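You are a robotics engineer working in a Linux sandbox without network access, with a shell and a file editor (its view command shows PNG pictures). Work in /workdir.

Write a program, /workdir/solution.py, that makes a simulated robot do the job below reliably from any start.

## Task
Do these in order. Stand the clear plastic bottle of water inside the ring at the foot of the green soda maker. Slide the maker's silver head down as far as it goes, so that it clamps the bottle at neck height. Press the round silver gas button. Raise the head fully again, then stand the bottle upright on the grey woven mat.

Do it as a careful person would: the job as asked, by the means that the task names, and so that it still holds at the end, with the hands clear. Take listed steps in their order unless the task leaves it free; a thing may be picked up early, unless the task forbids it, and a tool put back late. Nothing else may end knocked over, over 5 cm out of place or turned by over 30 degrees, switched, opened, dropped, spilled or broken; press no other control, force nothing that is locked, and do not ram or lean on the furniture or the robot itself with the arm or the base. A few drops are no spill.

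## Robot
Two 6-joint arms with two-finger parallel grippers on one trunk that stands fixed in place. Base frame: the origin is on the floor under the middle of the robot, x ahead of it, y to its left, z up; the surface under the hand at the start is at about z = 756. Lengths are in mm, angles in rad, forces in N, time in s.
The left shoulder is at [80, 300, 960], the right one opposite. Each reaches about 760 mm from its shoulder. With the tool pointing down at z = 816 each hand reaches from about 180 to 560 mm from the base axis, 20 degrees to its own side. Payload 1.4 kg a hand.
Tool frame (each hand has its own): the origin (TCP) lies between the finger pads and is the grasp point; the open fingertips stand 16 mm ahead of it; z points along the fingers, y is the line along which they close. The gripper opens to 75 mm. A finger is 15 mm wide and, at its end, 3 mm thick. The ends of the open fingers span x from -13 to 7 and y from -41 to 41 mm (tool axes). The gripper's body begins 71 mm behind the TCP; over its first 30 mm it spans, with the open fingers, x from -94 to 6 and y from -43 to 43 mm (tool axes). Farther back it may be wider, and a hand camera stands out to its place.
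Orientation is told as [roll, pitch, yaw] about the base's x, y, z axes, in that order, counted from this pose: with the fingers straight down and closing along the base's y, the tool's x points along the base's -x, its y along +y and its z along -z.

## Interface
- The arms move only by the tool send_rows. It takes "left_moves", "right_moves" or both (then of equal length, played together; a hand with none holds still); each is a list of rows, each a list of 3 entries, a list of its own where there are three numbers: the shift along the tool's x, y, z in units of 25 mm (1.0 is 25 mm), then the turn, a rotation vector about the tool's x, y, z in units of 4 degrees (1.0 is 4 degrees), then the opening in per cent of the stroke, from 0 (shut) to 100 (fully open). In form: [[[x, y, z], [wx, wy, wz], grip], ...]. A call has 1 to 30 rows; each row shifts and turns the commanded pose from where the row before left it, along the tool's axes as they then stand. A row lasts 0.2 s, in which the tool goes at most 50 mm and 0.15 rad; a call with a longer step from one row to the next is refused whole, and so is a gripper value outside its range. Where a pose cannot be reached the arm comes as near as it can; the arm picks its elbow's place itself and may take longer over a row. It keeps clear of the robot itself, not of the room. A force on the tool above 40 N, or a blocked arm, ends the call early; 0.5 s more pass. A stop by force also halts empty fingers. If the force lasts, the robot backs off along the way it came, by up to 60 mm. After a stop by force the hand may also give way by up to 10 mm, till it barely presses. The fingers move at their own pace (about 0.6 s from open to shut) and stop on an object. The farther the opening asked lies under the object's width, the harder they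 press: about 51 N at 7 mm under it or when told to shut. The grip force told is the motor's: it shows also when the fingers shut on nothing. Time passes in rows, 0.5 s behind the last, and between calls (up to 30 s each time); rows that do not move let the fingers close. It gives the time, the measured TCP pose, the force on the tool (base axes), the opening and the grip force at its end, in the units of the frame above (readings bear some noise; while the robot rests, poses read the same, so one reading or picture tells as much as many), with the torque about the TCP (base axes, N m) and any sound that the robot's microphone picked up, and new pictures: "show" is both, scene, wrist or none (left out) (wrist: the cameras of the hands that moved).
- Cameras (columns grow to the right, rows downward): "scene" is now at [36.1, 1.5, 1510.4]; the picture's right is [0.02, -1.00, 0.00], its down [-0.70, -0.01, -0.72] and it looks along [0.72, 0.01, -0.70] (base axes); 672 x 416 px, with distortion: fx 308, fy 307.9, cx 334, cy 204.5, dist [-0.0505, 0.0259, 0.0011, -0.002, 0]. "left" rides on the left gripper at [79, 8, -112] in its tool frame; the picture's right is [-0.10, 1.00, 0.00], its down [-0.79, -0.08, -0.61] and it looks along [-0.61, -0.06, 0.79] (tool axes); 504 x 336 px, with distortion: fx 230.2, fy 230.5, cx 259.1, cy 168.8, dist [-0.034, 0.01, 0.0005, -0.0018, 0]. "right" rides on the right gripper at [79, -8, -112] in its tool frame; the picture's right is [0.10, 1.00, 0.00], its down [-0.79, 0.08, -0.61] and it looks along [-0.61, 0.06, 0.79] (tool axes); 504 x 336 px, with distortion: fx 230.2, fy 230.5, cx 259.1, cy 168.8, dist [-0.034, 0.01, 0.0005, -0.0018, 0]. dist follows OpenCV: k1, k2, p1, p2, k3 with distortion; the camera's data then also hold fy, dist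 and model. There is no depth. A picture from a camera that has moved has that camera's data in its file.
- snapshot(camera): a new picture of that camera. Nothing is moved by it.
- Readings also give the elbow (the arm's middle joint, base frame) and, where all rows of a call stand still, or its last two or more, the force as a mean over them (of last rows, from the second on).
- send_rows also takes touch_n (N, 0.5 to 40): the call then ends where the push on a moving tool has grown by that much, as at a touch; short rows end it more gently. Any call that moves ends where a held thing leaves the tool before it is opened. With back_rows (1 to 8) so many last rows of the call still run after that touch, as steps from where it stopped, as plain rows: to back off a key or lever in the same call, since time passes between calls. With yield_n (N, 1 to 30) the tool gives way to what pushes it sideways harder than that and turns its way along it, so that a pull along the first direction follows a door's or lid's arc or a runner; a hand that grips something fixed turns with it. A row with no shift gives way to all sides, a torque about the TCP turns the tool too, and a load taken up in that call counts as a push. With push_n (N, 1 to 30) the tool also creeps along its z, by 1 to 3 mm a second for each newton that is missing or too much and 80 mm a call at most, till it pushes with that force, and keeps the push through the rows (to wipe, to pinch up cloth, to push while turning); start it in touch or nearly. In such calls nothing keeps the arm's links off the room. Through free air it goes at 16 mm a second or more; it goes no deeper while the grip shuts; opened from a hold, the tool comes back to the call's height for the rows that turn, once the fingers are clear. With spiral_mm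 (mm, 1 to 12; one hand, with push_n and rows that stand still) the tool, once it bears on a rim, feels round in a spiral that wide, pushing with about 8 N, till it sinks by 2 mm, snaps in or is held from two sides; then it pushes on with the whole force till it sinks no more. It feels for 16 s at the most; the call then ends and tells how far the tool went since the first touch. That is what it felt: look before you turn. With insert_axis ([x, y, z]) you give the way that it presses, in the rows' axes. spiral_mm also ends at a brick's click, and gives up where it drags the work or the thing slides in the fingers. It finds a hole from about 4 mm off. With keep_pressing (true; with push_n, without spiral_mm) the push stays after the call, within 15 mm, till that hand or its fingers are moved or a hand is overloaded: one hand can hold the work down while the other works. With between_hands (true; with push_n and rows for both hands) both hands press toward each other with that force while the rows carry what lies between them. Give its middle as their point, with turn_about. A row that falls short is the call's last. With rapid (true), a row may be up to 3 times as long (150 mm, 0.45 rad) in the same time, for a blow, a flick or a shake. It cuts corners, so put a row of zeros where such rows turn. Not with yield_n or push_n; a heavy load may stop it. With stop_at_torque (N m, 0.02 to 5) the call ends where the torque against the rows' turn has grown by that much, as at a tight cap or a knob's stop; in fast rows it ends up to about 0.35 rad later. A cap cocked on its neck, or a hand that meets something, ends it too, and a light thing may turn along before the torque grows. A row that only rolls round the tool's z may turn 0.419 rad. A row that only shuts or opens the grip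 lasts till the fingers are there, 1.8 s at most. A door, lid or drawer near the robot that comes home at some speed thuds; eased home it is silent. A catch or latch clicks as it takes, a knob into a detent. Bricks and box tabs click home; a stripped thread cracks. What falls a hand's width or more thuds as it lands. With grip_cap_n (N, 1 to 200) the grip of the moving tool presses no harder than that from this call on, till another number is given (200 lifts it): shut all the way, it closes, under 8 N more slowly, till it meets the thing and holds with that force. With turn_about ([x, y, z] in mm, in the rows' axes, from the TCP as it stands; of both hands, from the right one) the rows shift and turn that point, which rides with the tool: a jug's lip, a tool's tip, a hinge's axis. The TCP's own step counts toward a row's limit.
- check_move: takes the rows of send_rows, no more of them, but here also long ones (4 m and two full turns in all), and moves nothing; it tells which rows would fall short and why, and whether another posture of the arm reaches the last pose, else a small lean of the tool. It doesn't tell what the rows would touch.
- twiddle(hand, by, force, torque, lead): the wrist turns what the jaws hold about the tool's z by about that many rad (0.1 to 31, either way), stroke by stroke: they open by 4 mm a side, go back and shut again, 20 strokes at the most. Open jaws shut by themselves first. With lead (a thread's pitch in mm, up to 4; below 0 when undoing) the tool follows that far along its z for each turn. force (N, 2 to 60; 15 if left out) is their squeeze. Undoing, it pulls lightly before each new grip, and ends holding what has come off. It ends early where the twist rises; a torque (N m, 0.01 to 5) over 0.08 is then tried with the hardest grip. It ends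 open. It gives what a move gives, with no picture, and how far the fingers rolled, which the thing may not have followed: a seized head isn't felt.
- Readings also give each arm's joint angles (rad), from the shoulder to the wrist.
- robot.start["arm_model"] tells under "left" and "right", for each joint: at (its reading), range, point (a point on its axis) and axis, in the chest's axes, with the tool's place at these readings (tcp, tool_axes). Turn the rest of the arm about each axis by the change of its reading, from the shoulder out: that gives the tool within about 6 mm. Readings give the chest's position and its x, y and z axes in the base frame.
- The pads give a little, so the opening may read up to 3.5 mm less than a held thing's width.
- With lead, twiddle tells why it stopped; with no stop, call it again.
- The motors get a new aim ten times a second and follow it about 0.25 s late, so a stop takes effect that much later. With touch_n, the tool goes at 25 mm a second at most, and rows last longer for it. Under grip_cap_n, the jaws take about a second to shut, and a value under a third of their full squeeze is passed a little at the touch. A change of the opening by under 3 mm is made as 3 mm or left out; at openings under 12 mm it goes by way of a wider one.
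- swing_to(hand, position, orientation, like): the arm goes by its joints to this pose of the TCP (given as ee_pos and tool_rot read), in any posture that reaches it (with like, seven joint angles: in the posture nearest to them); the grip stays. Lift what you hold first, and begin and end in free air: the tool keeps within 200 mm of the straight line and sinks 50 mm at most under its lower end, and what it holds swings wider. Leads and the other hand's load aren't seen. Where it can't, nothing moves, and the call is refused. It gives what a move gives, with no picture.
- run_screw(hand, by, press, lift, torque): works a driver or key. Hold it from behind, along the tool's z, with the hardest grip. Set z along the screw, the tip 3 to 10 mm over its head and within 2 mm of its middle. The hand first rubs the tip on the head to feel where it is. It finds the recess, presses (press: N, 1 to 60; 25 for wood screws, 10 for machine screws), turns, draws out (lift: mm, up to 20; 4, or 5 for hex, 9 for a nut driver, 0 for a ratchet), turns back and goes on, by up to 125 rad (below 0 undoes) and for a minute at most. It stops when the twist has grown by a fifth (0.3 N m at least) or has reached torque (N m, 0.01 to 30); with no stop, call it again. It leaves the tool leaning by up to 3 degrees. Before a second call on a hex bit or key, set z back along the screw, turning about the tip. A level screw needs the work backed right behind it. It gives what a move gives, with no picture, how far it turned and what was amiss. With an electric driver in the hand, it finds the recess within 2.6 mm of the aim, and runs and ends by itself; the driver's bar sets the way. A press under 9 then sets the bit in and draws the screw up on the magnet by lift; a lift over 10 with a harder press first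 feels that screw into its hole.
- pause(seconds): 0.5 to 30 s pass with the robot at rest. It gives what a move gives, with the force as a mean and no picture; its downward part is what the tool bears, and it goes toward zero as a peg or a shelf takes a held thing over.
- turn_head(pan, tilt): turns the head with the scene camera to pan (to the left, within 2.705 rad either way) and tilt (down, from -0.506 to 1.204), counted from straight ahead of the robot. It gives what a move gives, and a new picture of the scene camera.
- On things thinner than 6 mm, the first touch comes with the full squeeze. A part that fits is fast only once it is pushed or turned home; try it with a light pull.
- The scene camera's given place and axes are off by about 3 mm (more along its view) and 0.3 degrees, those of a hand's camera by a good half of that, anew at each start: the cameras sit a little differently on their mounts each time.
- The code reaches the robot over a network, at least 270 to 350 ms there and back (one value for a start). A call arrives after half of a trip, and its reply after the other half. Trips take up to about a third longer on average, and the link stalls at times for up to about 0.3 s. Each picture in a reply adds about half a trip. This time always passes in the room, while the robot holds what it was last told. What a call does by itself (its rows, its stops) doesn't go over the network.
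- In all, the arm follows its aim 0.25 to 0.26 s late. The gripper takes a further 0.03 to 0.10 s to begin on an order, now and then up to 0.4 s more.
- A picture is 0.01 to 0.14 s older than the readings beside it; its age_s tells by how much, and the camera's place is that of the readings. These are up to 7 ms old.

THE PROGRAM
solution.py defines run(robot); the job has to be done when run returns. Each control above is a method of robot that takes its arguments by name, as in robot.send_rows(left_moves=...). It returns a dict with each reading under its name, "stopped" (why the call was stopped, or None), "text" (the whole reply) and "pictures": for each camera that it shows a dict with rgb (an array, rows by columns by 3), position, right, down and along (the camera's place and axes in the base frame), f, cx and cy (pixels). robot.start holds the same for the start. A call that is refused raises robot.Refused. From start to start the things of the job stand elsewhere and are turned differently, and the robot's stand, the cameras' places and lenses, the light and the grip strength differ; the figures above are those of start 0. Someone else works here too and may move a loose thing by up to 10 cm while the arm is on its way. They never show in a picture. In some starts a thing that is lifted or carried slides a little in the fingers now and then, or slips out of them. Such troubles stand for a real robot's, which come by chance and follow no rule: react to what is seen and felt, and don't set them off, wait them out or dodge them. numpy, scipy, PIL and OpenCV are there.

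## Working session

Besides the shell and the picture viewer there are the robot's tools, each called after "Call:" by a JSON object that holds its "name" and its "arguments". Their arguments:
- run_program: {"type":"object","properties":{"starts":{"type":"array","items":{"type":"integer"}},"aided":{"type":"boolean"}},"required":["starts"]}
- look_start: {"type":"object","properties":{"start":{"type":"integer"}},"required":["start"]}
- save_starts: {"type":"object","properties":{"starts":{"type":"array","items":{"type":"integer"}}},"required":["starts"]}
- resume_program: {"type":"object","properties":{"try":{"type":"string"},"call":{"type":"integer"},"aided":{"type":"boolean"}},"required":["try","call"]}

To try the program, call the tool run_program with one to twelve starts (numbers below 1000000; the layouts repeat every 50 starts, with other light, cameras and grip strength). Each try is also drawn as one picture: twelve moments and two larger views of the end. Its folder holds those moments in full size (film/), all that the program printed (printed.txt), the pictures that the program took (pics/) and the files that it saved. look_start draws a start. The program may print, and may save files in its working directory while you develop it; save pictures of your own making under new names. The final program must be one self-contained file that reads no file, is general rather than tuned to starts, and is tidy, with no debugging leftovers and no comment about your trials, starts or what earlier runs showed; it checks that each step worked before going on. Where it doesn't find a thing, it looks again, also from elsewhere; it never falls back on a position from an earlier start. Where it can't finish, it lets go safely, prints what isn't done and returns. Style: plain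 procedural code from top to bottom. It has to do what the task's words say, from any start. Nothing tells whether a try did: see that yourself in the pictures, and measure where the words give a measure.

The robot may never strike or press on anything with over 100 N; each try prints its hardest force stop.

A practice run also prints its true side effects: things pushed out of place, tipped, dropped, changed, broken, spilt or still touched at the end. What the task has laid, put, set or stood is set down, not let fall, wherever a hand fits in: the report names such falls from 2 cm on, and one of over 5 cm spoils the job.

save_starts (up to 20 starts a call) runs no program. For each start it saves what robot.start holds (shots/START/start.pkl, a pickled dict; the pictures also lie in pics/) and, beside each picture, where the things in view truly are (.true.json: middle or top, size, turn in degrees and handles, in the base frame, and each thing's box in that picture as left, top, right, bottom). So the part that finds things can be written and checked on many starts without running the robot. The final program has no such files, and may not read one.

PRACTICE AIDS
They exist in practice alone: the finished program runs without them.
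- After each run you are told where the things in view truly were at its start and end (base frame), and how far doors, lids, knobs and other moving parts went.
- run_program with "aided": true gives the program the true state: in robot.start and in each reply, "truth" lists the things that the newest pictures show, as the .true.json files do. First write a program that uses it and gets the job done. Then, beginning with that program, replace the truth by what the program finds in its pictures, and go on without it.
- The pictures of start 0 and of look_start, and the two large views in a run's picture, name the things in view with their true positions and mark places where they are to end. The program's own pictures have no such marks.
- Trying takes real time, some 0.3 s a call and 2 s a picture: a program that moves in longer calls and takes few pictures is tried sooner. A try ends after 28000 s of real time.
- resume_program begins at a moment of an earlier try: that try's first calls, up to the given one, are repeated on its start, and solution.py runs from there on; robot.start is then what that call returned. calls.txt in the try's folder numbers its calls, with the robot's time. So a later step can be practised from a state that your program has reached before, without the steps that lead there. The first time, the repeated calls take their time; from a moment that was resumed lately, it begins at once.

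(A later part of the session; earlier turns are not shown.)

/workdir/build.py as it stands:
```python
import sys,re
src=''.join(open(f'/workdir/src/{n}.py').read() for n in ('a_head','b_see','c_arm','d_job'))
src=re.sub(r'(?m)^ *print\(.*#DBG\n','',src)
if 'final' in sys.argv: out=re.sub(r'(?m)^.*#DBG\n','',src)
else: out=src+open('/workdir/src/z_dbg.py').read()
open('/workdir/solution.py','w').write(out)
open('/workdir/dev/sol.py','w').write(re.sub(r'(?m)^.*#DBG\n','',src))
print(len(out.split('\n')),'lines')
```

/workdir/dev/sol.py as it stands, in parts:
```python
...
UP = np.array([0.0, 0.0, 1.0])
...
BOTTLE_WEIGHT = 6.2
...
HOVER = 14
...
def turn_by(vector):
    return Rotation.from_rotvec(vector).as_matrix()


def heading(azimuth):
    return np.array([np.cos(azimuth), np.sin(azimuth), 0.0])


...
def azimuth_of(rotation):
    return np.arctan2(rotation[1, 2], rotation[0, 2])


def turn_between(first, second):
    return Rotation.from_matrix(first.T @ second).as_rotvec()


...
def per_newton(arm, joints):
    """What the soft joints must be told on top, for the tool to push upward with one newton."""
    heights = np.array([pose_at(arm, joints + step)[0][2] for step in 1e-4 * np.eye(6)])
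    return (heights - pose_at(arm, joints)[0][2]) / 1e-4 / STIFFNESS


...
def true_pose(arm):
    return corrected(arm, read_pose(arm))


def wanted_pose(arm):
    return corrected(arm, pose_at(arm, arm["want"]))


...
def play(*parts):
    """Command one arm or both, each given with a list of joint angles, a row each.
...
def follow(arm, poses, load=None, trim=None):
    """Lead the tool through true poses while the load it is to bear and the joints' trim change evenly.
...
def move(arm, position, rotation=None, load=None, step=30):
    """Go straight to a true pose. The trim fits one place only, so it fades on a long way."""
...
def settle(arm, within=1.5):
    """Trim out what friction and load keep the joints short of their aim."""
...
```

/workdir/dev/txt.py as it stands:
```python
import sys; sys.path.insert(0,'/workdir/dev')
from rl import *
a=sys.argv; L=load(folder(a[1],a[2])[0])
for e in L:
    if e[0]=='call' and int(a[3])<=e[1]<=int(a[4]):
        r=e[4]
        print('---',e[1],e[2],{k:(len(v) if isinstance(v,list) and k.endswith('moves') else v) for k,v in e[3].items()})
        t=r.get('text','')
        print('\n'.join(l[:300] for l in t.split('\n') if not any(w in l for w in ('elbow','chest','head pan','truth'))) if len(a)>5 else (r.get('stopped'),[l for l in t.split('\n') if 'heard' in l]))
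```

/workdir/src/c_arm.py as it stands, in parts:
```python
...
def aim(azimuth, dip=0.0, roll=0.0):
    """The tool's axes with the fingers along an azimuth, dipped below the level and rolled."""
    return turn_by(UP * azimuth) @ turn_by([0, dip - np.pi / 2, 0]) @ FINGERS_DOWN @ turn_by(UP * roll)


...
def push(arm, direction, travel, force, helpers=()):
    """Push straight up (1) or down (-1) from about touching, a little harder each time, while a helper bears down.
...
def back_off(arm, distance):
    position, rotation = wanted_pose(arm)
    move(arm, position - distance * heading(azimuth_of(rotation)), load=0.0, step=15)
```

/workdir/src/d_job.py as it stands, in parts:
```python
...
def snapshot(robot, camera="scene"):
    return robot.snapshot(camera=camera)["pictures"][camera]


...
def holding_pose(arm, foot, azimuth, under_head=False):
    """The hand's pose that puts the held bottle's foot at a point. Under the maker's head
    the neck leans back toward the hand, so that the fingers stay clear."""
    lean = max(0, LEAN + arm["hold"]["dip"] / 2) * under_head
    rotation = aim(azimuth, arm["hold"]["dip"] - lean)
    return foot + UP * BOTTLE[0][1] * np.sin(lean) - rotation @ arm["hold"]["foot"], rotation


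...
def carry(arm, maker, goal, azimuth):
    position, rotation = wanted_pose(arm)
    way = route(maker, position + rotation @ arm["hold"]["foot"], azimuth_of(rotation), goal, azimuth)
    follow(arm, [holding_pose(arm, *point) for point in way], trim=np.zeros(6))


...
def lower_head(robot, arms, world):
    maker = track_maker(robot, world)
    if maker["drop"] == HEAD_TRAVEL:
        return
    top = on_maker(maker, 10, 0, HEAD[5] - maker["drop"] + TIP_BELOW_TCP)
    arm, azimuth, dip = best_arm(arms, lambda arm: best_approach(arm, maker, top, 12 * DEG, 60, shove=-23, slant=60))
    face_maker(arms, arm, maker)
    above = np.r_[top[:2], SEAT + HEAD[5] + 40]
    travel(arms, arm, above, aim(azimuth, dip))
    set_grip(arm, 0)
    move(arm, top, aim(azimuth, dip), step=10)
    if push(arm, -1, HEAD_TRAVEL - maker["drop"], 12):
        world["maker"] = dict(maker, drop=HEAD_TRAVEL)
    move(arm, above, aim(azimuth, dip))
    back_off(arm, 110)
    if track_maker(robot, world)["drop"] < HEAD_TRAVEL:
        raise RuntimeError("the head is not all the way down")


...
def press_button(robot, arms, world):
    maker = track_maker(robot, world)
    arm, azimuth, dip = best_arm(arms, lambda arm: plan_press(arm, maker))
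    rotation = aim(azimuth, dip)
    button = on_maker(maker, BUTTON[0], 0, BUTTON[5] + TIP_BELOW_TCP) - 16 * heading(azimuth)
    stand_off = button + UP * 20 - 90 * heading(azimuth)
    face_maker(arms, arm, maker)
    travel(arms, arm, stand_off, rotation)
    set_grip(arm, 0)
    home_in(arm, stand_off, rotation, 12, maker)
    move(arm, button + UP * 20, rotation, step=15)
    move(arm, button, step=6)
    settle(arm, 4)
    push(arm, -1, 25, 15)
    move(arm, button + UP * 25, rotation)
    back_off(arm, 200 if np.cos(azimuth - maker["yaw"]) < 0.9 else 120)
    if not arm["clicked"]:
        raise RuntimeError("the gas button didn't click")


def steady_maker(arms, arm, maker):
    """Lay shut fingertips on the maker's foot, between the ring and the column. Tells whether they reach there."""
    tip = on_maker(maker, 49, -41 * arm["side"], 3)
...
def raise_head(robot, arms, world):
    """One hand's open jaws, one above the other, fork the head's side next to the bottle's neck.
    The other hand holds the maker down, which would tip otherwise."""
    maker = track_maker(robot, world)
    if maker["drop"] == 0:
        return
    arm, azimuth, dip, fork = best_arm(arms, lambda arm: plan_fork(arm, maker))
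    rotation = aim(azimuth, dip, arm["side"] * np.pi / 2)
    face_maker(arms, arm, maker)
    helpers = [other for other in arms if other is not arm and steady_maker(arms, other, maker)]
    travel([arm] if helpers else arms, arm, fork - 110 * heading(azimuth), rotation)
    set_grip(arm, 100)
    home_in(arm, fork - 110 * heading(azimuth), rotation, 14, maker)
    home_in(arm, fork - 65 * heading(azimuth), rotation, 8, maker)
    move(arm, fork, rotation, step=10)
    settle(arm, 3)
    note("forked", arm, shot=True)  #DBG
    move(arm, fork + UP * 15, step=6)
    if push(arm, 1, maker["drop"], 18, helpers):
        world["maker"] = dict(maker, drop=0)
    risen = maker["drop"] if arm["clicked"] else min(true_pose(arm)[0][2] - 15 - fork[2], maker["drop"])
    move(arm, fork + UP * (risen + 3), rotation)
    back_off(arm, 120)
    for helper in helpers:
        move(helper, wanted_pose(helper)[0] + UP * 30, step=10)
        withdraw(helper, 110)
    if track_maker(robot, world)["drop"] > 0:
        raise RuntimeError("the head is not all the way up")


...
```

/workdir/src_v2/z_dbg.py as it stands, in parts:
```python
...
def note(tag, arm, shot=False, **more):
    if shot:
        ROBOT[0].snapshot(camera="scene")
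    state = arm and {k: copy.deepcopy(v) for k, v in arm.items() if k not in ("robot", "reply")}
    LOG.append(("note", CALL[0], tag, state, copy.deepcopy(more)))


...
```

```bash
cd /workdir; cat dev/exp.py; python dev/rl.py 21 56 taken,hold,trouble,step; python dev/rl.py 21 58 taken,hold,trouble,step; cat dev/mont.py
```

```text
"""exp.py RUN START CALL body.py : builds solution.py that restores the arm's state at CALL and runs body(robot, arm, world)"""
import sys,pickle,base64,subprocess
sys.path.insert(0,'/workdir/dev')
subprocess.run(['python','/workdir/build.py'])
import rl
run,start,call,body=sys.argv[1:5]
L=rl.load(rl.folder(run,start)[0]); arms={}; world={'drop bias':0.0}
for e in L:
    if e[0]=='note' and e[1]<=int(call):
        if e[3] and e[2]=='play': arms[e[3]['hand']]=e[3]; last=e[3]['hand']
        if e[2]=='maker': world['maker']=e[4]['maker']
        if e[2] in('bottle','seated'): world['bottle']=e[4]['foot']
src=open('/workdir/solution.py').read()
src+=f'''
import base64
STATE=pickle.loads(base64.b64decode({base64.b64encode(pickle.dumps((arms,last,world)))!r}))
'''+open(body).read()+'''
def real_run(robot):
    arms,last,world=STATE
    for a in arms.values(): a.update(robot=robot,reply=robot.start)
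    body(robot,[arms['right'],arms['left']],arms[last],world)
'''
open('/workdir/solution.py','w').write(src)
0 0s step name=find the soda maker and the bottle
9 18s step name=stand the bottle in the ring
27 45s taken R [ 418. -284.  967.] |TRUE b-s [ -94. -208.] tilt 0 z 757.0
30 48s hold R [ 419. -285.  988.] slid=[-1.8 -3.  -3. ] turned=[-0.3 -1.9  0. ] score=0.35 |TRUE b-s [ -93. -208.] tilt 0 z 776.0
35 55s hold R [ 419. -207. 1016.] slid=[ 1.7 -0.9  4. ] turned=[-0.3 -0.   0. ] score=0.42 |TRUE b-s [ -82. -128.] tilt 4 z 794.0
40 61s hold R [ 459. -140. 1010.] slid=[-4.4  1.5 -4. ] turned=[-1.6  1.   0. ] score=0.18 |TRUE b-s [-43. -60.] tilt 5 z 788.0
52 80s trouble text=the bottle doesn't stand within the ring
56 90s step name=stand the bottle in the ring
76 117s taken R [508. -71. 987.] |TRUE b-s [-2.  6.] tilt 1 z 778.0
82 124s hold R [ 504.  -80. 1001.] slid=[ 1.6 -2.1  1.4] turned=[ 0.3 -1.   0. ] score=0.35 |TRUE b-s [-13.   6.] tilt 3 z 786.0
144 203s trouble text=the bottle doesn't stand within the ring
148 213s step name=stand the bottle in the ring
166 238s taken R [513. -71. 989.] |TRUE b-s [ 3. -3.] tilt 0 z 777.0
169 241s hold R [ 508.  -80. 1006.] slid=[2.8 0.5 2.6] turned=[-0.1 -0.7  0. ] score=0.36 |TRUE b-s [-4. -4.] tilt 3 z 790.0
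187 265s step name=slide the head down
198 290s trouble text=the head is not all the way down
202 299s step name=slide the head down
216 326s trouble text=the head is not all the way down
220 334s step name=slide the head down
231 356s trouble text=the head is not all the way down
235 365s step name=slide the head down
256 415s trouble text=the head is not all the way down
0 0s step name=find the soda maker and the bottle
9 18s step name=stand the bottle in the ring
27 45s taken R [ 386. -242.  966.] |TRUE b-s [-128. -223.] tilt 0 z 757.0
30 48s hold R [ 385. -241.  983.] slid=[-5.3 -4.  -4.6] turned=[-0.1 -1.1  0. ] score=0.34 |TRUE b-s [-130. -222.] tilt 0 z 772.0
35 55s hold R [ 446. -155. 1018.] slid=[-3.2 -5.5  0.2] turned=[ 0.3 -0.8  0. ] score=0.39 |TRUE b-s [ -63. -132.] tilt 7 z 794.0
40 62s hold R [ 469.  -91. 1012.] slid=[-6.8  1.9  4.9] turned=[-0.6  0.5  0. ] score=0.26 |TRUE b-s [-37. -68.] tilt 6 z 787.0
58 85s step name=slide the head down
69 110s step name=press the gas button
80 131s step name=raise the head
118 211s step name=stand the bottle on the mat
132 234s taken R [516. -16. 988.] |TRUE b-s [3. 4.] tilt 1 z 777.0
133 238s trouble text=stopped in row 7 (right hand): the held thing left the tool; the commanded pose is now the
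141 252s step name=stand the bottle on the mat
159 280s taken L [509.  -4. 990.] |TRUE b-s [-5.  2.] tilt 1 z 777.0
163 284s hold L [ 504.    8. 1007.] slid=[-3.5  3.8 -2.9] turned=[ 0.3 -0.8  0. ] score=0.36 |TRUE b-s [-11.   6.] tilt 3 z 790.0
169 293s hold L [476. 130. 988.] slid=[-3.6  3.7  1. ] turned=[ 0.4 -0.8  0. ] score=0.35 |TRUE b-s [-42. 134.] tilt 1 z 778.0
172 298s hold L [549. 315. 990.] slid=[-4.  -1.6  2.8] turned=[-1.4 -2.1  0. ] score=0.32 |TRUE b-s [ 34. 307.] tilt 2 z 776.0
import sys,pickle,cv2,numpy as np
def mont(ims,cols,out,scale=1):
    ims=[cv2.resize(np.ascontiguousarray(i),None,fx=scale,fy=scale,interpolation=cv2.INTER_CUBIC) if scale!=1 else i for i in ims]
    H=max(i.shape[0] for i in ims);W=max(i.shape[1] for i in ims)
    rows=(len(ims)+cols-1)//cols
    M=np.zeros((rows*H,cols*W,3),np.uint8)
    for k,i in enumerate(ims): M[k//cols*H:k//cols*H+i.shape[0],k%cols*W:k%cols*W+i.shape[1]]=i
    cv2.imwrite(out,M[...,::-1])
def lab(im,t):
    im=np.ascontiguousarray(im).copy(); cv2.putText(im,str(t),(3,14),0,.5,(255,255,0),1); return im
if __name__=='__main__':
    L=pickle.load(open(sys.argv[1]+'/log.pkl','rb')); cam=sys.argv[2]
    idx=[int(a) for a in sys.argv[5:]] or [i for i,e in enumerate(L) if cam in e[1].get('pictures',{})]
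    mont([lab(L[i][1]['pictures'][cam]['rgb'],f'{i} {L[i][0]}') for i in idx],int(sys.argv[3]),'/workdir/v/a.png',float(sys.argv[4]))
```

```bash
cd /workdir; cat > dev/e1.py <<'E'
def body(robot, arms, arm, world):
    foot = world["bottle"]; azimuth = azimuth_of(wanted_pose(arm)[1])
    robot.snapshot(camera="left")
    goal = holding_pose(arm, foot + UP * HOVER, azimuth, True)
    p0, r0 = wanted_pose(arm); turn = turn_between(r0, goal[1])
    for k in range(1, 8):
        s = k / 7
        try:
            follow(arm, [(p0 + (goal[0] - p0) * s, r0 @ turn_by(turn * s))], BOTTLE_WEIGHT * s)
        except RuntimeError as e:
            print(e)
        r = robot.snapshot(camera="left"); robot.snapshot(camera="scene")
        b = [t for t in r["truth"] if t["name"] == "soda bottle"]
        print(k, true_pose(arm)[0].round(1), arm["reply"]["left_width"], arm["reply"]["left_ft_force"], b and (b[0]["centre"], b[0]["tilt"], b[0]["foot_top_z"]))
E
python dev/exp.py 23 85 142 dev/e1.py
```

```text
1185 lines
```

Call:
{"name": "resume_program", "arguments": {"try": "023_start85", "call": 142, "aided": true}}

```text
start 85: the program ran to its end; ended at 280 s after 22 calls; force stops 0; side effects: none; picture: runs/024_start85/film.png
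truly, at the start (base frame, mm): soda bottle middle [407.0, -280.0, 869.0], turned 167.0 degrees; soda maker bottle seat top [512.0, -70.0, 777.0], turned -90.0 degrees; soda maker head middle [525.0, -70.0, 1084.0], slid to 0.8 (shut 0.0, open 58.0); soda maker gas button middle [630.0, -70.0, 1151.0], slid to -0.0 (shut 0.0, open 3.0); woven table mat middle [505.0, 260.0, 758.0], its own corners [[665.0, 502.0, 758.0], [334.0, 488.0, 760.0], [351.0, 27.0, 758.0], [682.0, 41.0, 759.0]], 100% lying open; soda maker middle [565.0, -70.0, 952.0], turned -90.0 degrees
truly, at the end (base frame, mm): soda bottle middle [509.0, -69.0, 889.0], turned -164.0 degrees; soda maker head middle [525.0, -71.0, 1084.0], slid to 0.0 (shut 0.0, open 58.0); soda maker gas button middle [630.0, -70.0, 1151.0], slid to -0.0 (shut 0.0, open 3.0); woven table mat middle [505.0, 260.0, 758.0], its own corners [[665.0, 502.0, 758.0], [334.0, 488.0, 760.0], [351.0, 27.0, 758.0], [682.0, 41.0, 759.0]], 100% lying open; soda maker middle [565.0, -71.0, 952.0], turned -90.0 degrees
truly, parts that move: soda maker head slides from 0 (shut) to 58 (open) mm: 0.8 at the start, 0 to 58 on the way, 0 at the end; soda maker gas button slides from 0 (shut) to 3 (open) mm: -0 at the start, -0 to 1.6 on the way, -0 at the end
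1 [513.9 -56.1 986.7] 44.0 [1.7, -1.6, -3.1] ([512.0, -65.0, 890.0], 0, [777.0, 1003.0])
2 [513.2 -55.  986.6] 44.0 [5.6, -2.5, -2.8] ([511.0, -65.0, 890.0], 1, [777.0, 1003.0])
3 [512.1 -53.9 987.6] 44.0 [7.2, -4.0, -4.6] ([510.0, -64.0, 890.0], 1, [777.0, 1003.0])
4 [512.6 -52.3 987.8] 44.0 [8.2, -4.1, -6.2] ([509.0, -63.0, 891.0], 1, [778.0, 1004.0])
5 [511.8 -50.3 987.7] 44.0 [5.3, -2.7, -7.5] ([508.0, -62.0, 891.0], 2, [778.0, 1005.0])
6 [ 510.   -48.1 1022.3] 44.4 [-1.1, 0.1, -0.6] ([509.0, -69.0, 889.0], 0, [777.0, 1002.0])
stopped in row 1 (left hand): the held thing left the tool; the commanded pose is now the measured one
7 [ 504.1  -48.5 1019.8] 0.0 [0.6, 0.1, -0.5] ([509.0, -69.0, 889.0], 0, [777.0, 1002.0])
```

```bash
cd /workdir; python dev/rl.py 23 95 play,sight,plan,maker,push 86 108 | cut -c1-230;  python dev/rl.py 23 82 play,sight,plan,maker,push 72 90 | cut -c1-230
```

```text
86 144s play R [ 526. -118. 1145.] dp [-0.6  1.  -0.9] dR [-0.1 -0.3 -0.4] ld0.0 F [-4.4, 0.5, -2.9] w 0.0 
87 147s play R [ 473. -215. 1144.] dp [ 1.2 -0.5 -1.8] dR [0.1 0.3 0.3] ld0.0 F [7.1, -0.1, 3.5] w 0.0 
88 148s maker maker=[ 516.9 -119.4]/0.7/58 score=0.54 drop=58.01 |TRUE [512.0, -120.0, 777.0] 0.0 58.0
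89 150s maker maker=[ 516.8 -119.4]/0.7/58 score=0.54 drop=58.22 |TRUE [512.0, -120.0, 777.0] 0.0 58.0
89 150s plan R [ 473. -215. 1144.] cost=0.00 rest=[np.float64(46.0), np.float64(12.0)]
90 152s play R [ 473. -217. 1181.] dp [ 0.6 -1.8 -2.3] dR [0.1 0.1 0.1] ld0.0 F [-3.1, 3.6, -3.8] w 0.0 
91 154s play R [ 561. -194. 1184.] dp [ 0.2 -0.6  0.1] dR [-0.2 -0.  -0. ] ld0.0 F [-7.2, -0.8, -3.7] w 0.0 
92 156s play R [ 561. -194. 1183.] dp [ 0.2 -0.6 -0. ] dR [-0.3 -0.  -0. ] ld0.0 F [-4.7, -0.1, -2.3] w 0.0 
93 156s sight R [ 563. -198. 1183.] sh [  9.  -2. -10.] tn [-0.3  3.8  0.1] score=0.46 bscore=0
94 159s play R [ 623. -129. 1184.] dp [-1.1  0.1  0.2] dR [-0.3 -0.1  0. ] ld0.0 F [-9.0, -1.7, -5.2] w 0.0 
95 161s play R [ 625. -129. 1169.] dp [1.1 0.8 5.6] dR [ 0.2 -0.9 -0.7] ld0.0 F [6.1, -0.4, 3.5] w 0.0 
96 162s play R [ 623. -129. 1168.] dp [-0.6  0.3  4.1] dR [ 0.2 -0.7 -0.6] ld0.0 F [6.8, 0.3, 3.7] w 0.0 
97 164s play R [ 622. -130. 1169.] dp [-1.6 -0.6  5.3] dR [ 0.1 -0.4 -0.3] ld0.0 F [2.1, -0.3, 2.6] w 0.0 
98 165s play R [ 624. -130. 1167.] dp [ 0.3 -0.6  3.2] dR [ 0.1 -0.5 -0.4] ld0.0 F [5.4, 0.8, 5.3] w 0.0 
99 168s play R [ 624. -128. 1164.] dp [-0.1  1.8  0.7] dR [-0.6 -0.3  0. ] ld0.0 F [0.9, -0.5, 3.9] w 0.0 
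99 168s push R [ 624. -128. 1164.] force=15 gone=-0.72 clicked=False stop=None hp=[]
100 172s play R [ 623. -129. 1164.] dp [-0.3  0.2 -0.1] dR [-0.7 -0.5 -0.4] ld0.0 F [-3.4, -0.3, 0.3] w 0.0 
100 172s push R [ 623. -129. 1164.] force=18 gone=-0.62 clicked=False stop=None hp=[]
101 175s play R [ 627. -127. 1165.] dp [3.  2.5 0.4] dR [-0.8 -0.9 -0.6] ld0.0 F [0.7, -0.1, 3.0] w 0.0 
101 175s push R [ 627. -127. 1165.] force=21 gone=-1.02 clicked=False stop=None hp=[]
102 179s play R [ 626. -126. 1164.] dp [ 2.7  3.  -0.1] dR [-0.7 -0.8 -0.4] ld0.0 F [7.0, 1.2, 6.9] w 0.0 
102 179s push R [ 626. -126. 1164.] force=24 gone=-0.92 clicked=False stop=None hp=[]
103 183s play R [ 625. -128. 1164.] dp [ 1.4  1.1 -0.3] dR [-0.7 -0.6 -0.3] ld0.0 F [-3.2, -0.4, 1.0] w 0.0 
103 183s push R [ 625. -128. 1164.] force=27 gone=-0.62 clicked=False stop=None hp=[]
104 186s play R [ 626. -125. 1168.] dp [2.5 4.8 3.7] dR [-1.1 -2.9 -1.8] ld0.0 F [-11.5, -1.2, -3.4] w 0.0 stopped in row 9 (right hand): the arm w
104 186s push R [ 626. -125. 1168.] force=30 gone=-4.32 clicked=False stop=stopped in row 9 (right hand): the arm was blocked (hand on something outside); the comman hp=[]
105 188s play R [ 605. -120. 1159.] dp [-18.2   9.   -9. ] dR [-4.   0.3  1.9] ld0.0 F [-15.4, -2.6, -2.4] w 0.0 stopped in row 9 (right hand): the arm w
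105 188s push R [ 605. -120. 1159.] force=33 gone=4.68 clicked=True stop=stopped in row 9 (right hand): the arm was blocked (hand on something outside); the comman hp=[]
106 190s play R [ 610. -120. 1162.] dp [-13.9   9.  -26.9] dR [-3.8  5.6  5.5] ld0.0 F [-14.2, -1.9, -7.2] w 0.0 
107 194s play R [ 486. -272. 1181.] dp [ 2.4  0.6 -7.3] dR [2.2 4.1 2.1] ld0.0 F [5.5, -0.3, 3.2] w 0.0 
108 195s maker maker=[ 516.6 -119.1]/0.5/58 score=0.54 drop=58.04 |TRUE [512.0, -120.0, 777.0] 0.0 58.0
108 195s plan R [ 487. -272. 1181.] cost=2.17 rest=[np.float64(61.0), np.float64(-1.0), array([ 550., -145., 1026.])]
108 195s plan L [ 328.  577. 1303.] cost=0.00 rest=[np.float64(-54.47057431716418), 35.0]
72 118s play R [ 460. -165. 1144.] dp [ 1.9  1.4 -2.4] dR [0.4 0.1 0.2] ld0.0 F [4.3, 1.2, 1.8] w 0.0 
73 119s maker maker=[503.4 -70.5]/-0.3/58 score=0.51 drop=48.81 |TRUE [512.0, -70.0, 777.0] 0.0 58.0
74 122s maker maker=[503.6 -70.1]/-0.5/58 score=0.50 drop=48.54 |TRUE [512.0, -70.0, 777.0] 0.0 58.0
74 122s plan R [ 460. -165. 1143.] cost=0.00 rest=[np.float64(45.0), np.float64(12.0)]
75 124s play R [ 458. -165. 1182.] dp [-0.3  0.8 -1.2] dR [0.3 0.3 0.2] ld0.0 F [-4.9, 1.3, -4.8] w 0.0 
76 126s play R [ 544. -146. 1183.] dp [-2.5 -0.2 -0.4] dR [-0.2 -0.1  0.1] ld0.0 F [-5.6, -1.6, -4.5] w 0.0 
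77 127s play R [ 544. -146. 1183.] dp [-2.5 -0.1 -0.3] dR [-0.  -0.1  0.1] ld0.0 F [-4.7, -1.0, -3.0] w 0.0 
78 127s sight R [ 549. -145. 1185.] sh [-12.  -6.  12.] tn [-1.1 -2.5  2. ] score=0.43 bscore=0
79 130s play R [ 610.  -82. 1186.] dp [0.1 0.7 2. ] dR [-0.1  0.1  0.2] ld0.0 F [-11.4, -2.9, -7.5] w 0.0 
80 132s play R [ 611.  -81. 1170.] dp [0.4 1.1 6. ] dR [ 0.4 -0.9 -0.4] ld0.0 F [7.1, 0.8, 3.6] w 0.0 
81 133s play R [ 610.  -82. 1168.] dp [0.  0.6 4.7] dR [-0.1 -0.8 -0.5] ld0.0 F [3.0, 0.8, 2.2] w 0.0 
82 135s play R [ 612.  -82. 1166.] dp [ 1.6 -0.1  2.8] dR [-0.  -0.9 -0.6] ld0.0 F [-7.3, -0.2, -3.2] w 0.0 
83 138s play R [ 612.  -82. 1165.] dp [1.8 0.6 1.4] dR [-0.  -1.  -0.5] ld0.0 F [2.3, 1.3, 4.0] w 0.0 
83 138s push R [ 612.  -82. 1165.] force=15 gone=-1.43 clicked=False stop=None hp=[]
84 141s play R [ 615.  -78. 1165.] dp [4.8 4.  0.3] dR [-0.4 -1.2 -0.6] ld0.0 F [7.9, 2.3, 6.4] w 0.0 
84 141s push R [ 615.  -78. 1165.] force=18 gone=-1.73 clicked=False stop=None hp=[]
85 145s play R [ 613.  -80. 1165.] dp [ 2.8  2.5 -0.4] dR [-0.4 -0.8 -0.5] ld0.0 F [-4.0, -0.9, -0.1] w 0.0 
85 145s push R [ 613.  -80. 1165.] force=21 gone=-1.33 clicked=False stop=None hp=[]
86 149s play R [ 614.  -81. 1165.] dp [ 3.6  1.3 -0.2] dR [-0.4 -0.8 -0.4] ld0.0 F [-4.0, -1.2, 0.6] w 0.0 
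86 149s push R [ 614.  -81. 1165.] force=24 gone=-1.13 clicked=False stop=None hp=[]
87 152s play R [ 618.  -78. 1172.] dp [8.  4.2 7.6] dR [-0.3 -3.8 -2.1] ld0.0 F [-10.3, -2.9, -3.5] w 0.0 stopped in row 11 (right hand): the arm 
87 152s push R [ 618.  -78. 1172.] force=27 gone=-8.73 clicked=False stop=stopped in row 11 (right hand): the arm was blocked (hand on something outside); the comma hp=[]
88 155s play R [ 599.  -81. 1162.] dp [-11.3   0.8 -10.2] dR [-1.2  0.7  0.8] ld0.0 F [-15.1, -5.8, -3.6] w 0.0 stopped in row 10 (right hand): the arm 
88 155s push R [ 599.  -81. 1162.] force=30 gone=1.47 clicked=True stop=stopped in row 10 (right hand): the arm was blocked (hand on something outside); the comma hp=[]
89 156s play R [ 596.  -81. 1169.] dp [-14.3   1.7 -19.1] dR [-2.   5.7  3.2] ld0.0 F [-11.2, -1.6, -4.3] w 0.0 
90 160s play R [ 469. -223. 1182.] dp [ 1.3 -0.4 -6.1] dR [0.8 3.5 1.4] ld0.0 F [4.8, -0.3, 3.3] w 0.0 
```

```bash
cd /workdir; cat > dev/e2.py <<'E'
def body(robot, arms, arm, world):
    p0, r0 = wanted_pose(arm)
    az = azimuth_of(r0)
    for back in (0, 10):
        move(arm, p0 + UP * 20 - back * heading(az), r0)
        settle(arm, 2)
        move(arm, p0 - back * heading(az), r0, step=6)
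        robot.snapshot(camera="right")
        for f in (5, 10, 15, 20, 24):
            try:
                play((arm, arm["want"] + arm["trim"] + np.outer(-np.array([f - 2, f, f, f]), per_newton(arm, arm["want"]))))
            except RuntimeError as e:
                print(e)
            r = robot.snapshot(camera="scene")
            b = [t for t in r["truth"] if "button" in t["name"]]
            print(back, f, true_pose(arm)[0].round(1), arm["reply"]["right_ft_force"], arm["clicked"], b and b[0].get("now"))
            arm["clicked"] = False
        play((arm, arm["want"] + arm["trim"] + np.outer(-np.array([18, 12, 6, 0]), per_newton(arm, arm["want"]))))
E
python dev/exp.py 23 95 98 dev/e2.py
```

```text
1185 lines
```

Call:
{"name": "resume_program", "arguments": {"try": "023_start95", "call": 98, "aided": true}}

```text
start 95: the program ran to its end; ended at 213 s after 33 calls; force stops 0; side effects: soda is still touched; picture: runs/025_start95/film.png
truly, at the start (base frame, mm): soda bottle middle [382.0, -351.0, 869.0], turned 87.0 degrees; soda maker bottle seat top [512.0, -120.0, 777.0], turned -90.0 degrees; soda maker head middle [525.0, -120.0, 1084.0], slid to 0.8 (shut 0.0, open 58.0); soda maker gas button middle [630.0, -120.0, 1151.0], slid to -0.0 (shut 0.0, open 3.0); woven table mat middle [505.0, 210.0, 758.0], its own corners [[665.0, 452.0, 758.0], [334.0, 438.0, 760.0], [351.0, -23.0, 758.0], [682.0, -9.0, 759.0]], 100% lying open; soda maker middle [565.0, -120.0, 952.0], turned -90.0 degrees
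truly, at the end (base frame, mm): soda bottle middle [512.0, -117.0, 889.0], turned 117.0 degrees; soda maker head middle [525.0, -120.0, 1026.0], slid to 58.0 (shut 0.0, open 58.0); soda maker gas button middle [630.0, -120.0, 1151.0], slid to -0.0 (shut 0.0, open 3.0); woven table mat middle [505.0, 210.0, 758.0], its own corners [[665.0, 452.0, 758.0], [334.0, 438.0, 760.0], [351.0, -23.0, 758.0], [682.0, -9.0, 759.0]], 100% lying open; soda maker middle [565.0, -120.0, 952.0], turned -90.0 degrees; filter jug lid middle [995.0, -145.0, 1013.0], turned 20.0 degrees
truly, parts that move: soda maker head slides from 0 (shut) to 58 (open) mm: 0.8 at the start, 0.7 to 58 on the way, 58 at the end; soda maker gas button slides from 0 (shut) to 3 (open) mm: -0 at the start, -0 to 3 on the way, -0 at the end
0 5 [ 622.4 -130.  1163.8] [0.3, 0.3, 6.1] True 3.0
0 10 [ 621.9 -129.1 1161. ] [-0.6, 1.0, 10.1] False 3.0
stopped in row 4 (right hand): the arm was blocked (hand on something outside); the commanded pose is now the measured one
0 15 [ 624.8 -127.2 1172.4] [0.5, 0.1, 1.1] False 0.2
stopped in row 7 (right hand): the arm was blocked (hand on something outside); the commanded pose is now the measured one
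0 20 [ 617.9 -125.  1165.2] [-5.9, -1.0, -2.1] True 2.4
stopped in row 8 (right hand): the arm was blocked (hand on something outside); the commanded pose is now the measured one
0 24 [ 611.1 -122.6 1164. ] [-7.2, -1.4, -2.4] True 2.9
10 5 [ 610.6 -138.3 1163.7] [5.3, 1.7, 8.0] True 3.0
10 10 [ 609.3 -138.2 1160.1] [-1.4, 0.4, 9.1] False 3.0
stopped in row 4 (right hand): the arm was blocked (hand on something outside); the commanded pose is now the measured one
10 15 [ 608.  -136.5 1169.8] [-0.2, -0.1, 1.4] False 0.3
stopped in row 7 (right hand): the arm was blocked (hand on something outside); the commanded pose is now the measured one
10 20 [ 607.  -133.6 1167.1] [-4.2, -0.5, -0.2] True 2.6
stopped in row 8 (right hand): the arm was blocked (hand on something outside); the commanded pose is now the measured one
10 24 [ 599.2 -132.6 1159.8] [-9.0, 0.0, -3.0] False -0.0
```

```bash
cd /workdir; python dev/txt.py 23 95 93 107 | paste - - | cut -c1-250; python dev/txt.py 23 82 78 90 | paste - - | cut -c1-250; python dev/txt.py 23 85 76 82 | paste - - | cut -c1-250; python dev/rl.py 23 85 play 76 82; python dev/rl.py 23 56 play 67 73
```

```text
--- 93 snapshot {'camera': 'right'}	(None, [])
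--- 94 send_rows {'right_moves': 8, 'show': 'none'}	(None, [])
--- 95 send_rows {'right_moves': 5, 'show': 'none'}	(None, [])
--- 96 send_rows {'right_moves': 2, 'show': 'none'}	(None, ['heard: click'])
--- 97 send_rows {'right_moves': 2, 'show': 'none'}	(None, [])
--- 98 send_rows {'right_moves': 2, 'show': 'none'}	(None, ['heard: click'])
--- 99 send_rows {'right_moves': 13, 'show': 'none'}	(None, [])
--- 100 send_rows {'right_moves': 12, 'show': 'none'}	(None, [])
--- 101 send_rows {'right_moves': 14, 'show': 'none'}	(None, [])
--- 102 send_rows {'right_moves': 14, 'show': 'none'}	(None, [])
--- 103 send_rows {'right_moves': 16, 'show': 'none'}	(None, [])
--- 104 send_rows {'right_moves': 18, 'show': 'none'}	('stopped in row 9 (right hand): the arm was blocked (hand on something outside); the commanded pose is now the measured one', [])
--- 105 send_rows {'right_moves': 19, 'show': 'none'}	('stopped in row 9 (right hand): the arm was blocked (hand on something outside); the commanded pose is now the measured one', ['heard: click'])
--- 106 send_rows {'right_moves': 3, 'show': 'none'}	(None, [])
--- 107 send_rows {'right_moves': 15, 'show': 'none'}	(None, [])
--- 78 snapshot {'camera': 'right'}	(None, [])
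--- 79 send_rows {'right_moves': 7, 'show': 'none'}	(None, [])
--- 80 send_rows {'right_moves': 5, 'show': 'none'}	(None, [])
--- 81 send_rows {'right_moves': 2, 'show': 'none'}	(None, [])
--- 82 send_rows {'right_moves': 2, 'show': 'none'}	(None, ['heard: click'])
--- 83 send_rows {'right_moves': 13, 'show': 'none'}	(None, [])
--- 84 send_rows {'right_moves': 12, 'show': 'none'}	(None, [])
--- 85 send_rows {'right_moves': 14, 'show': 'none'}	(None, [])
--- 86 send_rows {'right_moves': 14, 'show': 'none'}	(None, [])
--- 87 send_rows {'right_moves': 16, 'show': 'none'}	('stopped in row 11 (right hand): the arm was blocked (hand on something outside); the commanded pose is now the measured one', [])
--- 88 send_rows {'right_moves': 19, 'show': 'none'}	('stopped in row 10 (right hand): the arm was blocked (hand on something outside); the commanded pose is now the measured one', ['heard: click'])
--- 89 send_rows {'right_moves': 2, 'show': 'none'}	(None, [])
--- 90 send_rows {'right_moves': 15, 'show': 'none'}	(None, ['heard: click'])
--- 76 send_rows {'right_moves': 2, 'show': 'none'}	(None, [])
--- 77 snapshot {'camera': 'right'}	(None, [])
--- 78 send_rows {'right_moves': 8, 'show': 'none'}	(None, [])
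--- 79 send_rows {'right_moves': 5, 'show': 'none'}	(None, [])
--- 80 send_rows {'right_moves': 13, 'show': 'none'}	(None, ['heard: click'])
--- 81 send_rows {'right_moves': 2, 'show': 'none'}	(None, [])
--- 82 send_rows {'right_moves': 15, 'show': 'none'}	(None, [])
76 126s play R [ 545. -140. 1183.] dp [-0.1 -0.1 -0.4] dR [-0.1 -0.1 -0.2] ld0.0 F [-5.1, -0.5, -1.8] w 0.0 
78 129s play R [ 608.  -76. 1184.] dp [-1.2  0.   0. ] dR [-0.1 -0.  -0.1] ld0.0 F [-8.2, -2.5, -4.6] w 0.0 
79 130s play R [ 610.  -76. 1167.] dp [1.  0.8 3.5] dR [-0.  -0.4 -0.3] ld0.0 F [6.8, 0.9, 3.7] w 0.0 
80 134s play R [ 611.  -76. 1164.] dp [2.4 0.4 0.4] dR [ 0.  -0.5 -0.4] ld0.0 F [0.1, -0.1, 0.7] w 0.0 
81 135s play R [ 609.  -77. 1188.] dp [ 0.  -0.1 -0.2] dR [-0.   0.2  0.2] ld0.0 F [1.9, 0.7, 0.6] w 0.0 
82 139s play R [ 469. -218. 1189.] dp [ 1.  -0.2  0.5] dR [ 0.4 -0.   0.1] ld0.0 F [3.5, -0.1, 2.7] w 0.0 
67 115s play R [ 555. -150. 1186.] dp [-1.  -1.7  3. ] dR [ 0.2 -0.2 -0.3] ld0.0 F [-5.5, -1.4, -2.7] w 0.0 
69 118s play R [ 620.  -85. 1187.] dp [ 0.4 -0.5  3.1] dR [-0.  -0.3 -0.1] ld0.0 F [7.4, 1.4, 5.0] w 0.0 
70 120s play R [ 621.  -84. 1166.] dp [1.8 0.4 2.9] dR [ 0.1 -0.6 -0.3] ld0.0 F [8.5, 1.3, 5.1] w 0.0 
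71 123s play R [ 621.  -86. 1164.] dp [ 2.  -1.1  0.5] dR [ 0.3 -0.2 -0.1] ld0.0 F [-7.9, -1.1, -1.8] w 0.0 
72 124s play R [ 620.  -85. 1188.] dp [ 0.8 -0.4 -0.6] dR [0.1 0.1 0.2] ld0.0 F [-10.9, -2.3, -7.4] w 0.0 
73 128s play R [ 479. -227. 1188.] dp [ 0.5 -0.6 -0.6] dR [0.4 0.1 0.1] ld0.0 F [4.0, 0.0, 1.8] w 0.0 
```

```bash
cd /workdir; cp -r src src_v3; python - <<'E'
p='src/d_job.py'; s=open(p).read()
old=s[s.index('    move(arm, button + UP * 20, rotation, step=15)\n'):s.index('    back_off(arm, 200 if')]
new='''    move(arm, button + UP * 20, rotation, step=15)
    settle(arm, 3)
    arm["clicked"] = False
    with contextlib.suppress(RuntimeError):
        move(arm, button, step=6)
        move(arm, button, load=-9)
    note("pressed", arm, clicked=arm["clicked"], stop=arm["reply"]["stopped"])  #DBG
    if not arm["clicked"]:
        move(arm, button, rotation, load=0.0)
        push(arm, -1, 25, 15)
    move(arm, button + UP * 25, rotation, load=0.0, step=12)
'''
s=s.replace(old,new)
s=s.replace('''    move(arm, top, aim(azimuth, dip), step=10)
    if push(''','''    arm["clicked"] = False
    move(arm, top, aim(azimuth, dip), step=10)
    if push(''')
s=s.replace('''    move(arm, fork + UP * 15, step=6)
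    if push(''','''    arm["clicked"] = False
    move(arm, fork + UP * 15, step=6)
    if push(''')
open(p,'w').write(s)
p='src/c_arm.py'; s=open(p).read()
s=s.replace('''    arm["clicked"] = False
    position, rotation = wanted_pose(arm)
    start = height''','''    position, rotation = wanted_pose(arm)
    start = height''')
open(p,'w').write(s)
E
python build.py; cat dev/mock.py
```

```text
1192 lines
import sol,pickle,sys,io,contextlib,numpy as np,cv2
from sol import *
from tab import truth
np.set_printoptions(precision=0,suppress=True,linewidth=220)
def handpts(width):
    P=[]
    for y in (-width/2-3,width/2+3):
        for z in np.linspace(16,-71,10):
            top=-13-(16-z)*.93
            P+=[[x,y,z] for x in np.linspace(top,7,4)]
    P+=[[x,y,z] for x in (-94,-45,6) for y in (-43,0,43) for z in (-71,-101,-150)]
    P+=[[x,y,z] for x in (55,100) for y in (-30,0,30) for z in (-90,-135)]
    return np.array(P,float)
def dist_block(b,p):
    m,l,w,r,lo,hi=b; c=np.abs(p[:,:2]-[m,0])-[l-r,w-r]; d=np.linalg.norm(np.maximum(c,0),axis=1)+np.minimum(c.max(1),0)-r
    dz=np.maximum(lo-p[:,2],p[:,2]-hi); return np.hypot(np.maximum(d,0),np.maximum(dz,0))+np.minimum(np.maximum(d,dz),0)
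class R:
    class Refused(Exception): pass
    def __init__(s,n,move=(0,0)):
        T=truth(n); s.start=pickle.load(open(f'../shots/{n}/start.pkl','rb')); se=T['soda maker bottle seat']
        s.m=dict(seat=np.r_[se['top'][:2],SEAT],yaw=(se['yaw']+90)*DEG,drop=0); s.foot=np.r_[np.array(T['soda bottle']['centre'][:2])+move,TABLE]
        C=np.ascontiguousarray(np.array(T['woven table mat']['corners'],np.float32)[:,:2]); G=level_grid(TABLE+3,4); s.C=C
        mask=cv2.fillConvexPoly(np.zeros(G.shape[:2],np.uint8),np.round((C-[100,-700])/4).astype(np.int32),1); dep=4*cv2.distanceTransform(np.pad(mask,1),cv2.DIST_L2,5)[1:-1,1:-1]
        s.mat=G[dep>55],dep[dep>55]; s.arms={}; s.t=0; s.calls=0; s.pics=0; s.step=''; s.S={}; s.extra=0
    def low(s,k,v): s.S[s.step,k]=min(s.S.get((s.step,k),1e9),v)
    def reply(s,h,text='',q=None):
        a=s.arms[h]; q=a['want'] if q is None else q
        p,Rm=pose_at(a,np.clip(q,LOWEST,HIGHEST)); p=p+UP*s.extra; s.extra=0
        import warnings; warnings.simplefilter('ignore')
        return {h+'_ee_pos':p,h+'_tool_rot':Rotation.from_matrix(Rm@FINGERS_DOWN).as_euler('xyz'),h+'_width':75 if a['grip'] else 43 if a['hold'] else 0,'stopped':None,'text':text}
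    def check(s,a,q):
        p,Rm=pose_at(a,q); P=handpts(75 if a['grip'] else 43 if a['hold'] else 0)@Rm.T+p; L=(P-s.m['seat'])@turn_by(UP*s.m['yaw']); d=s.m['drop']
        s.low('col',dist_block(COLUMN,L).min()); s.low('head',dist_block(HEAD[:4]+(HEAD[4]-d,HEAD[5]-d),L).min())
        if a['hold'] is None:
            z=P[:,2]-s.foot[2]; r=np.interp(z,[0,150,199,225],[40,40,22,22]); dd=np.linalg.norm(P[:,:2]-s.foot[:2],axis=1)-r
            s.low('bot',np.hypot(np.maximum(dd,0),np.maximum(z-225,0)).min())
        s.low('q',np.minimum(q-LOWEST,HIGHEST-q).min()*100)
    def send_rows(s,show,**k):
        (name,rows),*more=k.items(); h=name[:-6]; a=s.arms[h]; s.calls+=1; s.t+=.2*len(rows)+.9; text=''
        fr=sys._getframe(1); caller=fr.f_back.f_code.co_name; path=fr.f_locals['path']
        if caller=='push':
            text='heard: click'
            if s.step=='lower_head': s.m['drop']=58; s.extra=-58
            if s.step=='raise_head': s.m['drop']=0; s.extra=58
        elif caller in('park','travel'):
            for u,v in zip(path,path[1:]):
                for q in np.linspace(u,v,12): s.check(a,q)
            a['want']=path[-1]
        elif caller=='follow':
            l=fr.f_back.f_locals
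            if not(fr.f_back.f_back.f_back.f_code.co_name=='push'):
              for (p,Rm),ld in zip(l['poses'],l['loads']):
                s.check(a,joints_to_reach(a,p,Rm)); 
            for q in path: s.low('told',np.minimum(q-LOWEST,HIGHEST-q).min()*100)
            s.low('-miss',-np.linalg.norm(wanted_pose(a)[0]-l['poses'][-1][0])); s.low('-dip',-l['dip']/DEG)
            s.low('-lag',-np.linalg.norm(pose_at(a,a['sent'])[0]-pose_at(a,a['want'])[0]))
        r=s.reply(h,text)
        if more: r.update(s.reply(more[0][0][:-6],text))
        if caller=='push':
            for aa,pp in fr.f_locals['parts']:
                for q in aa['want']+np.outer([33*fr.f_back.f_locals['direction'] if aa is a else -19],per_newton(aa,aa['want'])): s.low('ptold',np.minimum(q-LOWEST,HIGHEST-q).min()*100)
        if a['hold']: s.foot=held_bottle(dict(a,reply=r))[0]
        return r
    def swing_to(s,hand,position,orientation):
        s.calls+=1; s.t+=1.5; return s.reply(hand,q=sys._getframe(1).f_locals['joints'])
    def snapshot(s,camera): s.calls+=1; s.pics+=1; s.t+=1.5; return {'pictures':{camera:s.start['pictures'][camera]}}
    def turn_head(s,pan,tilt): return s.snapshot('scene')
def go(n,move=(0,0)):
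    r=R(n,move); keep=dict(vars(sol)); plans=[]
    def na(robot,h,side): a=keep['new_arm'](robot,h,side); r.arms[h]=a; return a
    def fb(p,f,foot,reach,lean=0,axis=UP,up=0): return np.r_[r.foot[:2],foot[2]],axis,.5
    def wrap(name):
        def f(*a): r.step=name; return keep[name](*a)
        setattr(sol,name,f)
    for name in('survey','bottle_into_ring','lower_head','press_button','raise_head','bottle_onto_mat'): wrap(name)
    def ba(arms,plan):
        o=keep['best_arm'](arms,plan); c=plan(o[0]); plans.append(o[0]['hand'][0].upper()+'%.1f'%c[0]+''.join('/%.0f'%(v/DEG) for v in c[1:3])); return o
    def sm(*a): o=keep['steady_maker'](*a); plans.append('H%d/%.0f/%.0f'%(o,azimuth_of(wanted_pose(a[1])[1])/DEG,-np.arcsin(wanted_pose(a[1])[1][2,2])/DEG)); return o
    vars(sol).update(steady_maker=sm,new_arm=na,best_arm=ba,find_maker=lambda p,d:dict(r.m),find_bottle=lambda p,near=None:r.foot.copy(),head_drop=lambda p,m:r.m['drop'],edge_field=lambda *a:None,
      fit_maker=lambda *a:(dict(r.m),.5),fit_bottle=fb,fit_hand=lambda arm,*a:(dict(arm),.5),fit_outline=lambda *a:(np.zeros(3),np.eye(3),.5),find_mat=lambda p:r.mat,woven=lambda p:None,values_at=lambda *a:np.ones(3))
    o=io.StringIO()
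    try:
        with contextlib.redirect_stdout(o): sol.run(r)
    finally: vars(sol).update(keep)
    lim={'col':17,'head':6,'bot':8,'q':5,'told':1,'ptold':0,'-miss':-4,'-dip':-1,'-lag':-70}
    bad=[f'{st[:5]}:{k}={v:.0f}' for (st,k),v in r.S.items() if v<lim[k] and (st,k) not in(('lower_head','head'),('raise_head','head'),('press_button','col'))]
    print(n,r.m['seat'][:2],f'{r.calls}c {r.pics}p {r.t:.0f}s',*plans,'in%.0f'%cv2.pointPolygonTest(r.C,tuple(map(float,r.foot[:2])),True),*bad,o.getvalue().replace('Done: the water is fizzed and the bottle stands on the mat.\n','')[:200])
if __name__=='__main__':
    for n in (map(int,sys.argv[1:]) if len(sys.argv)>1 else range(50)): go(n)
```

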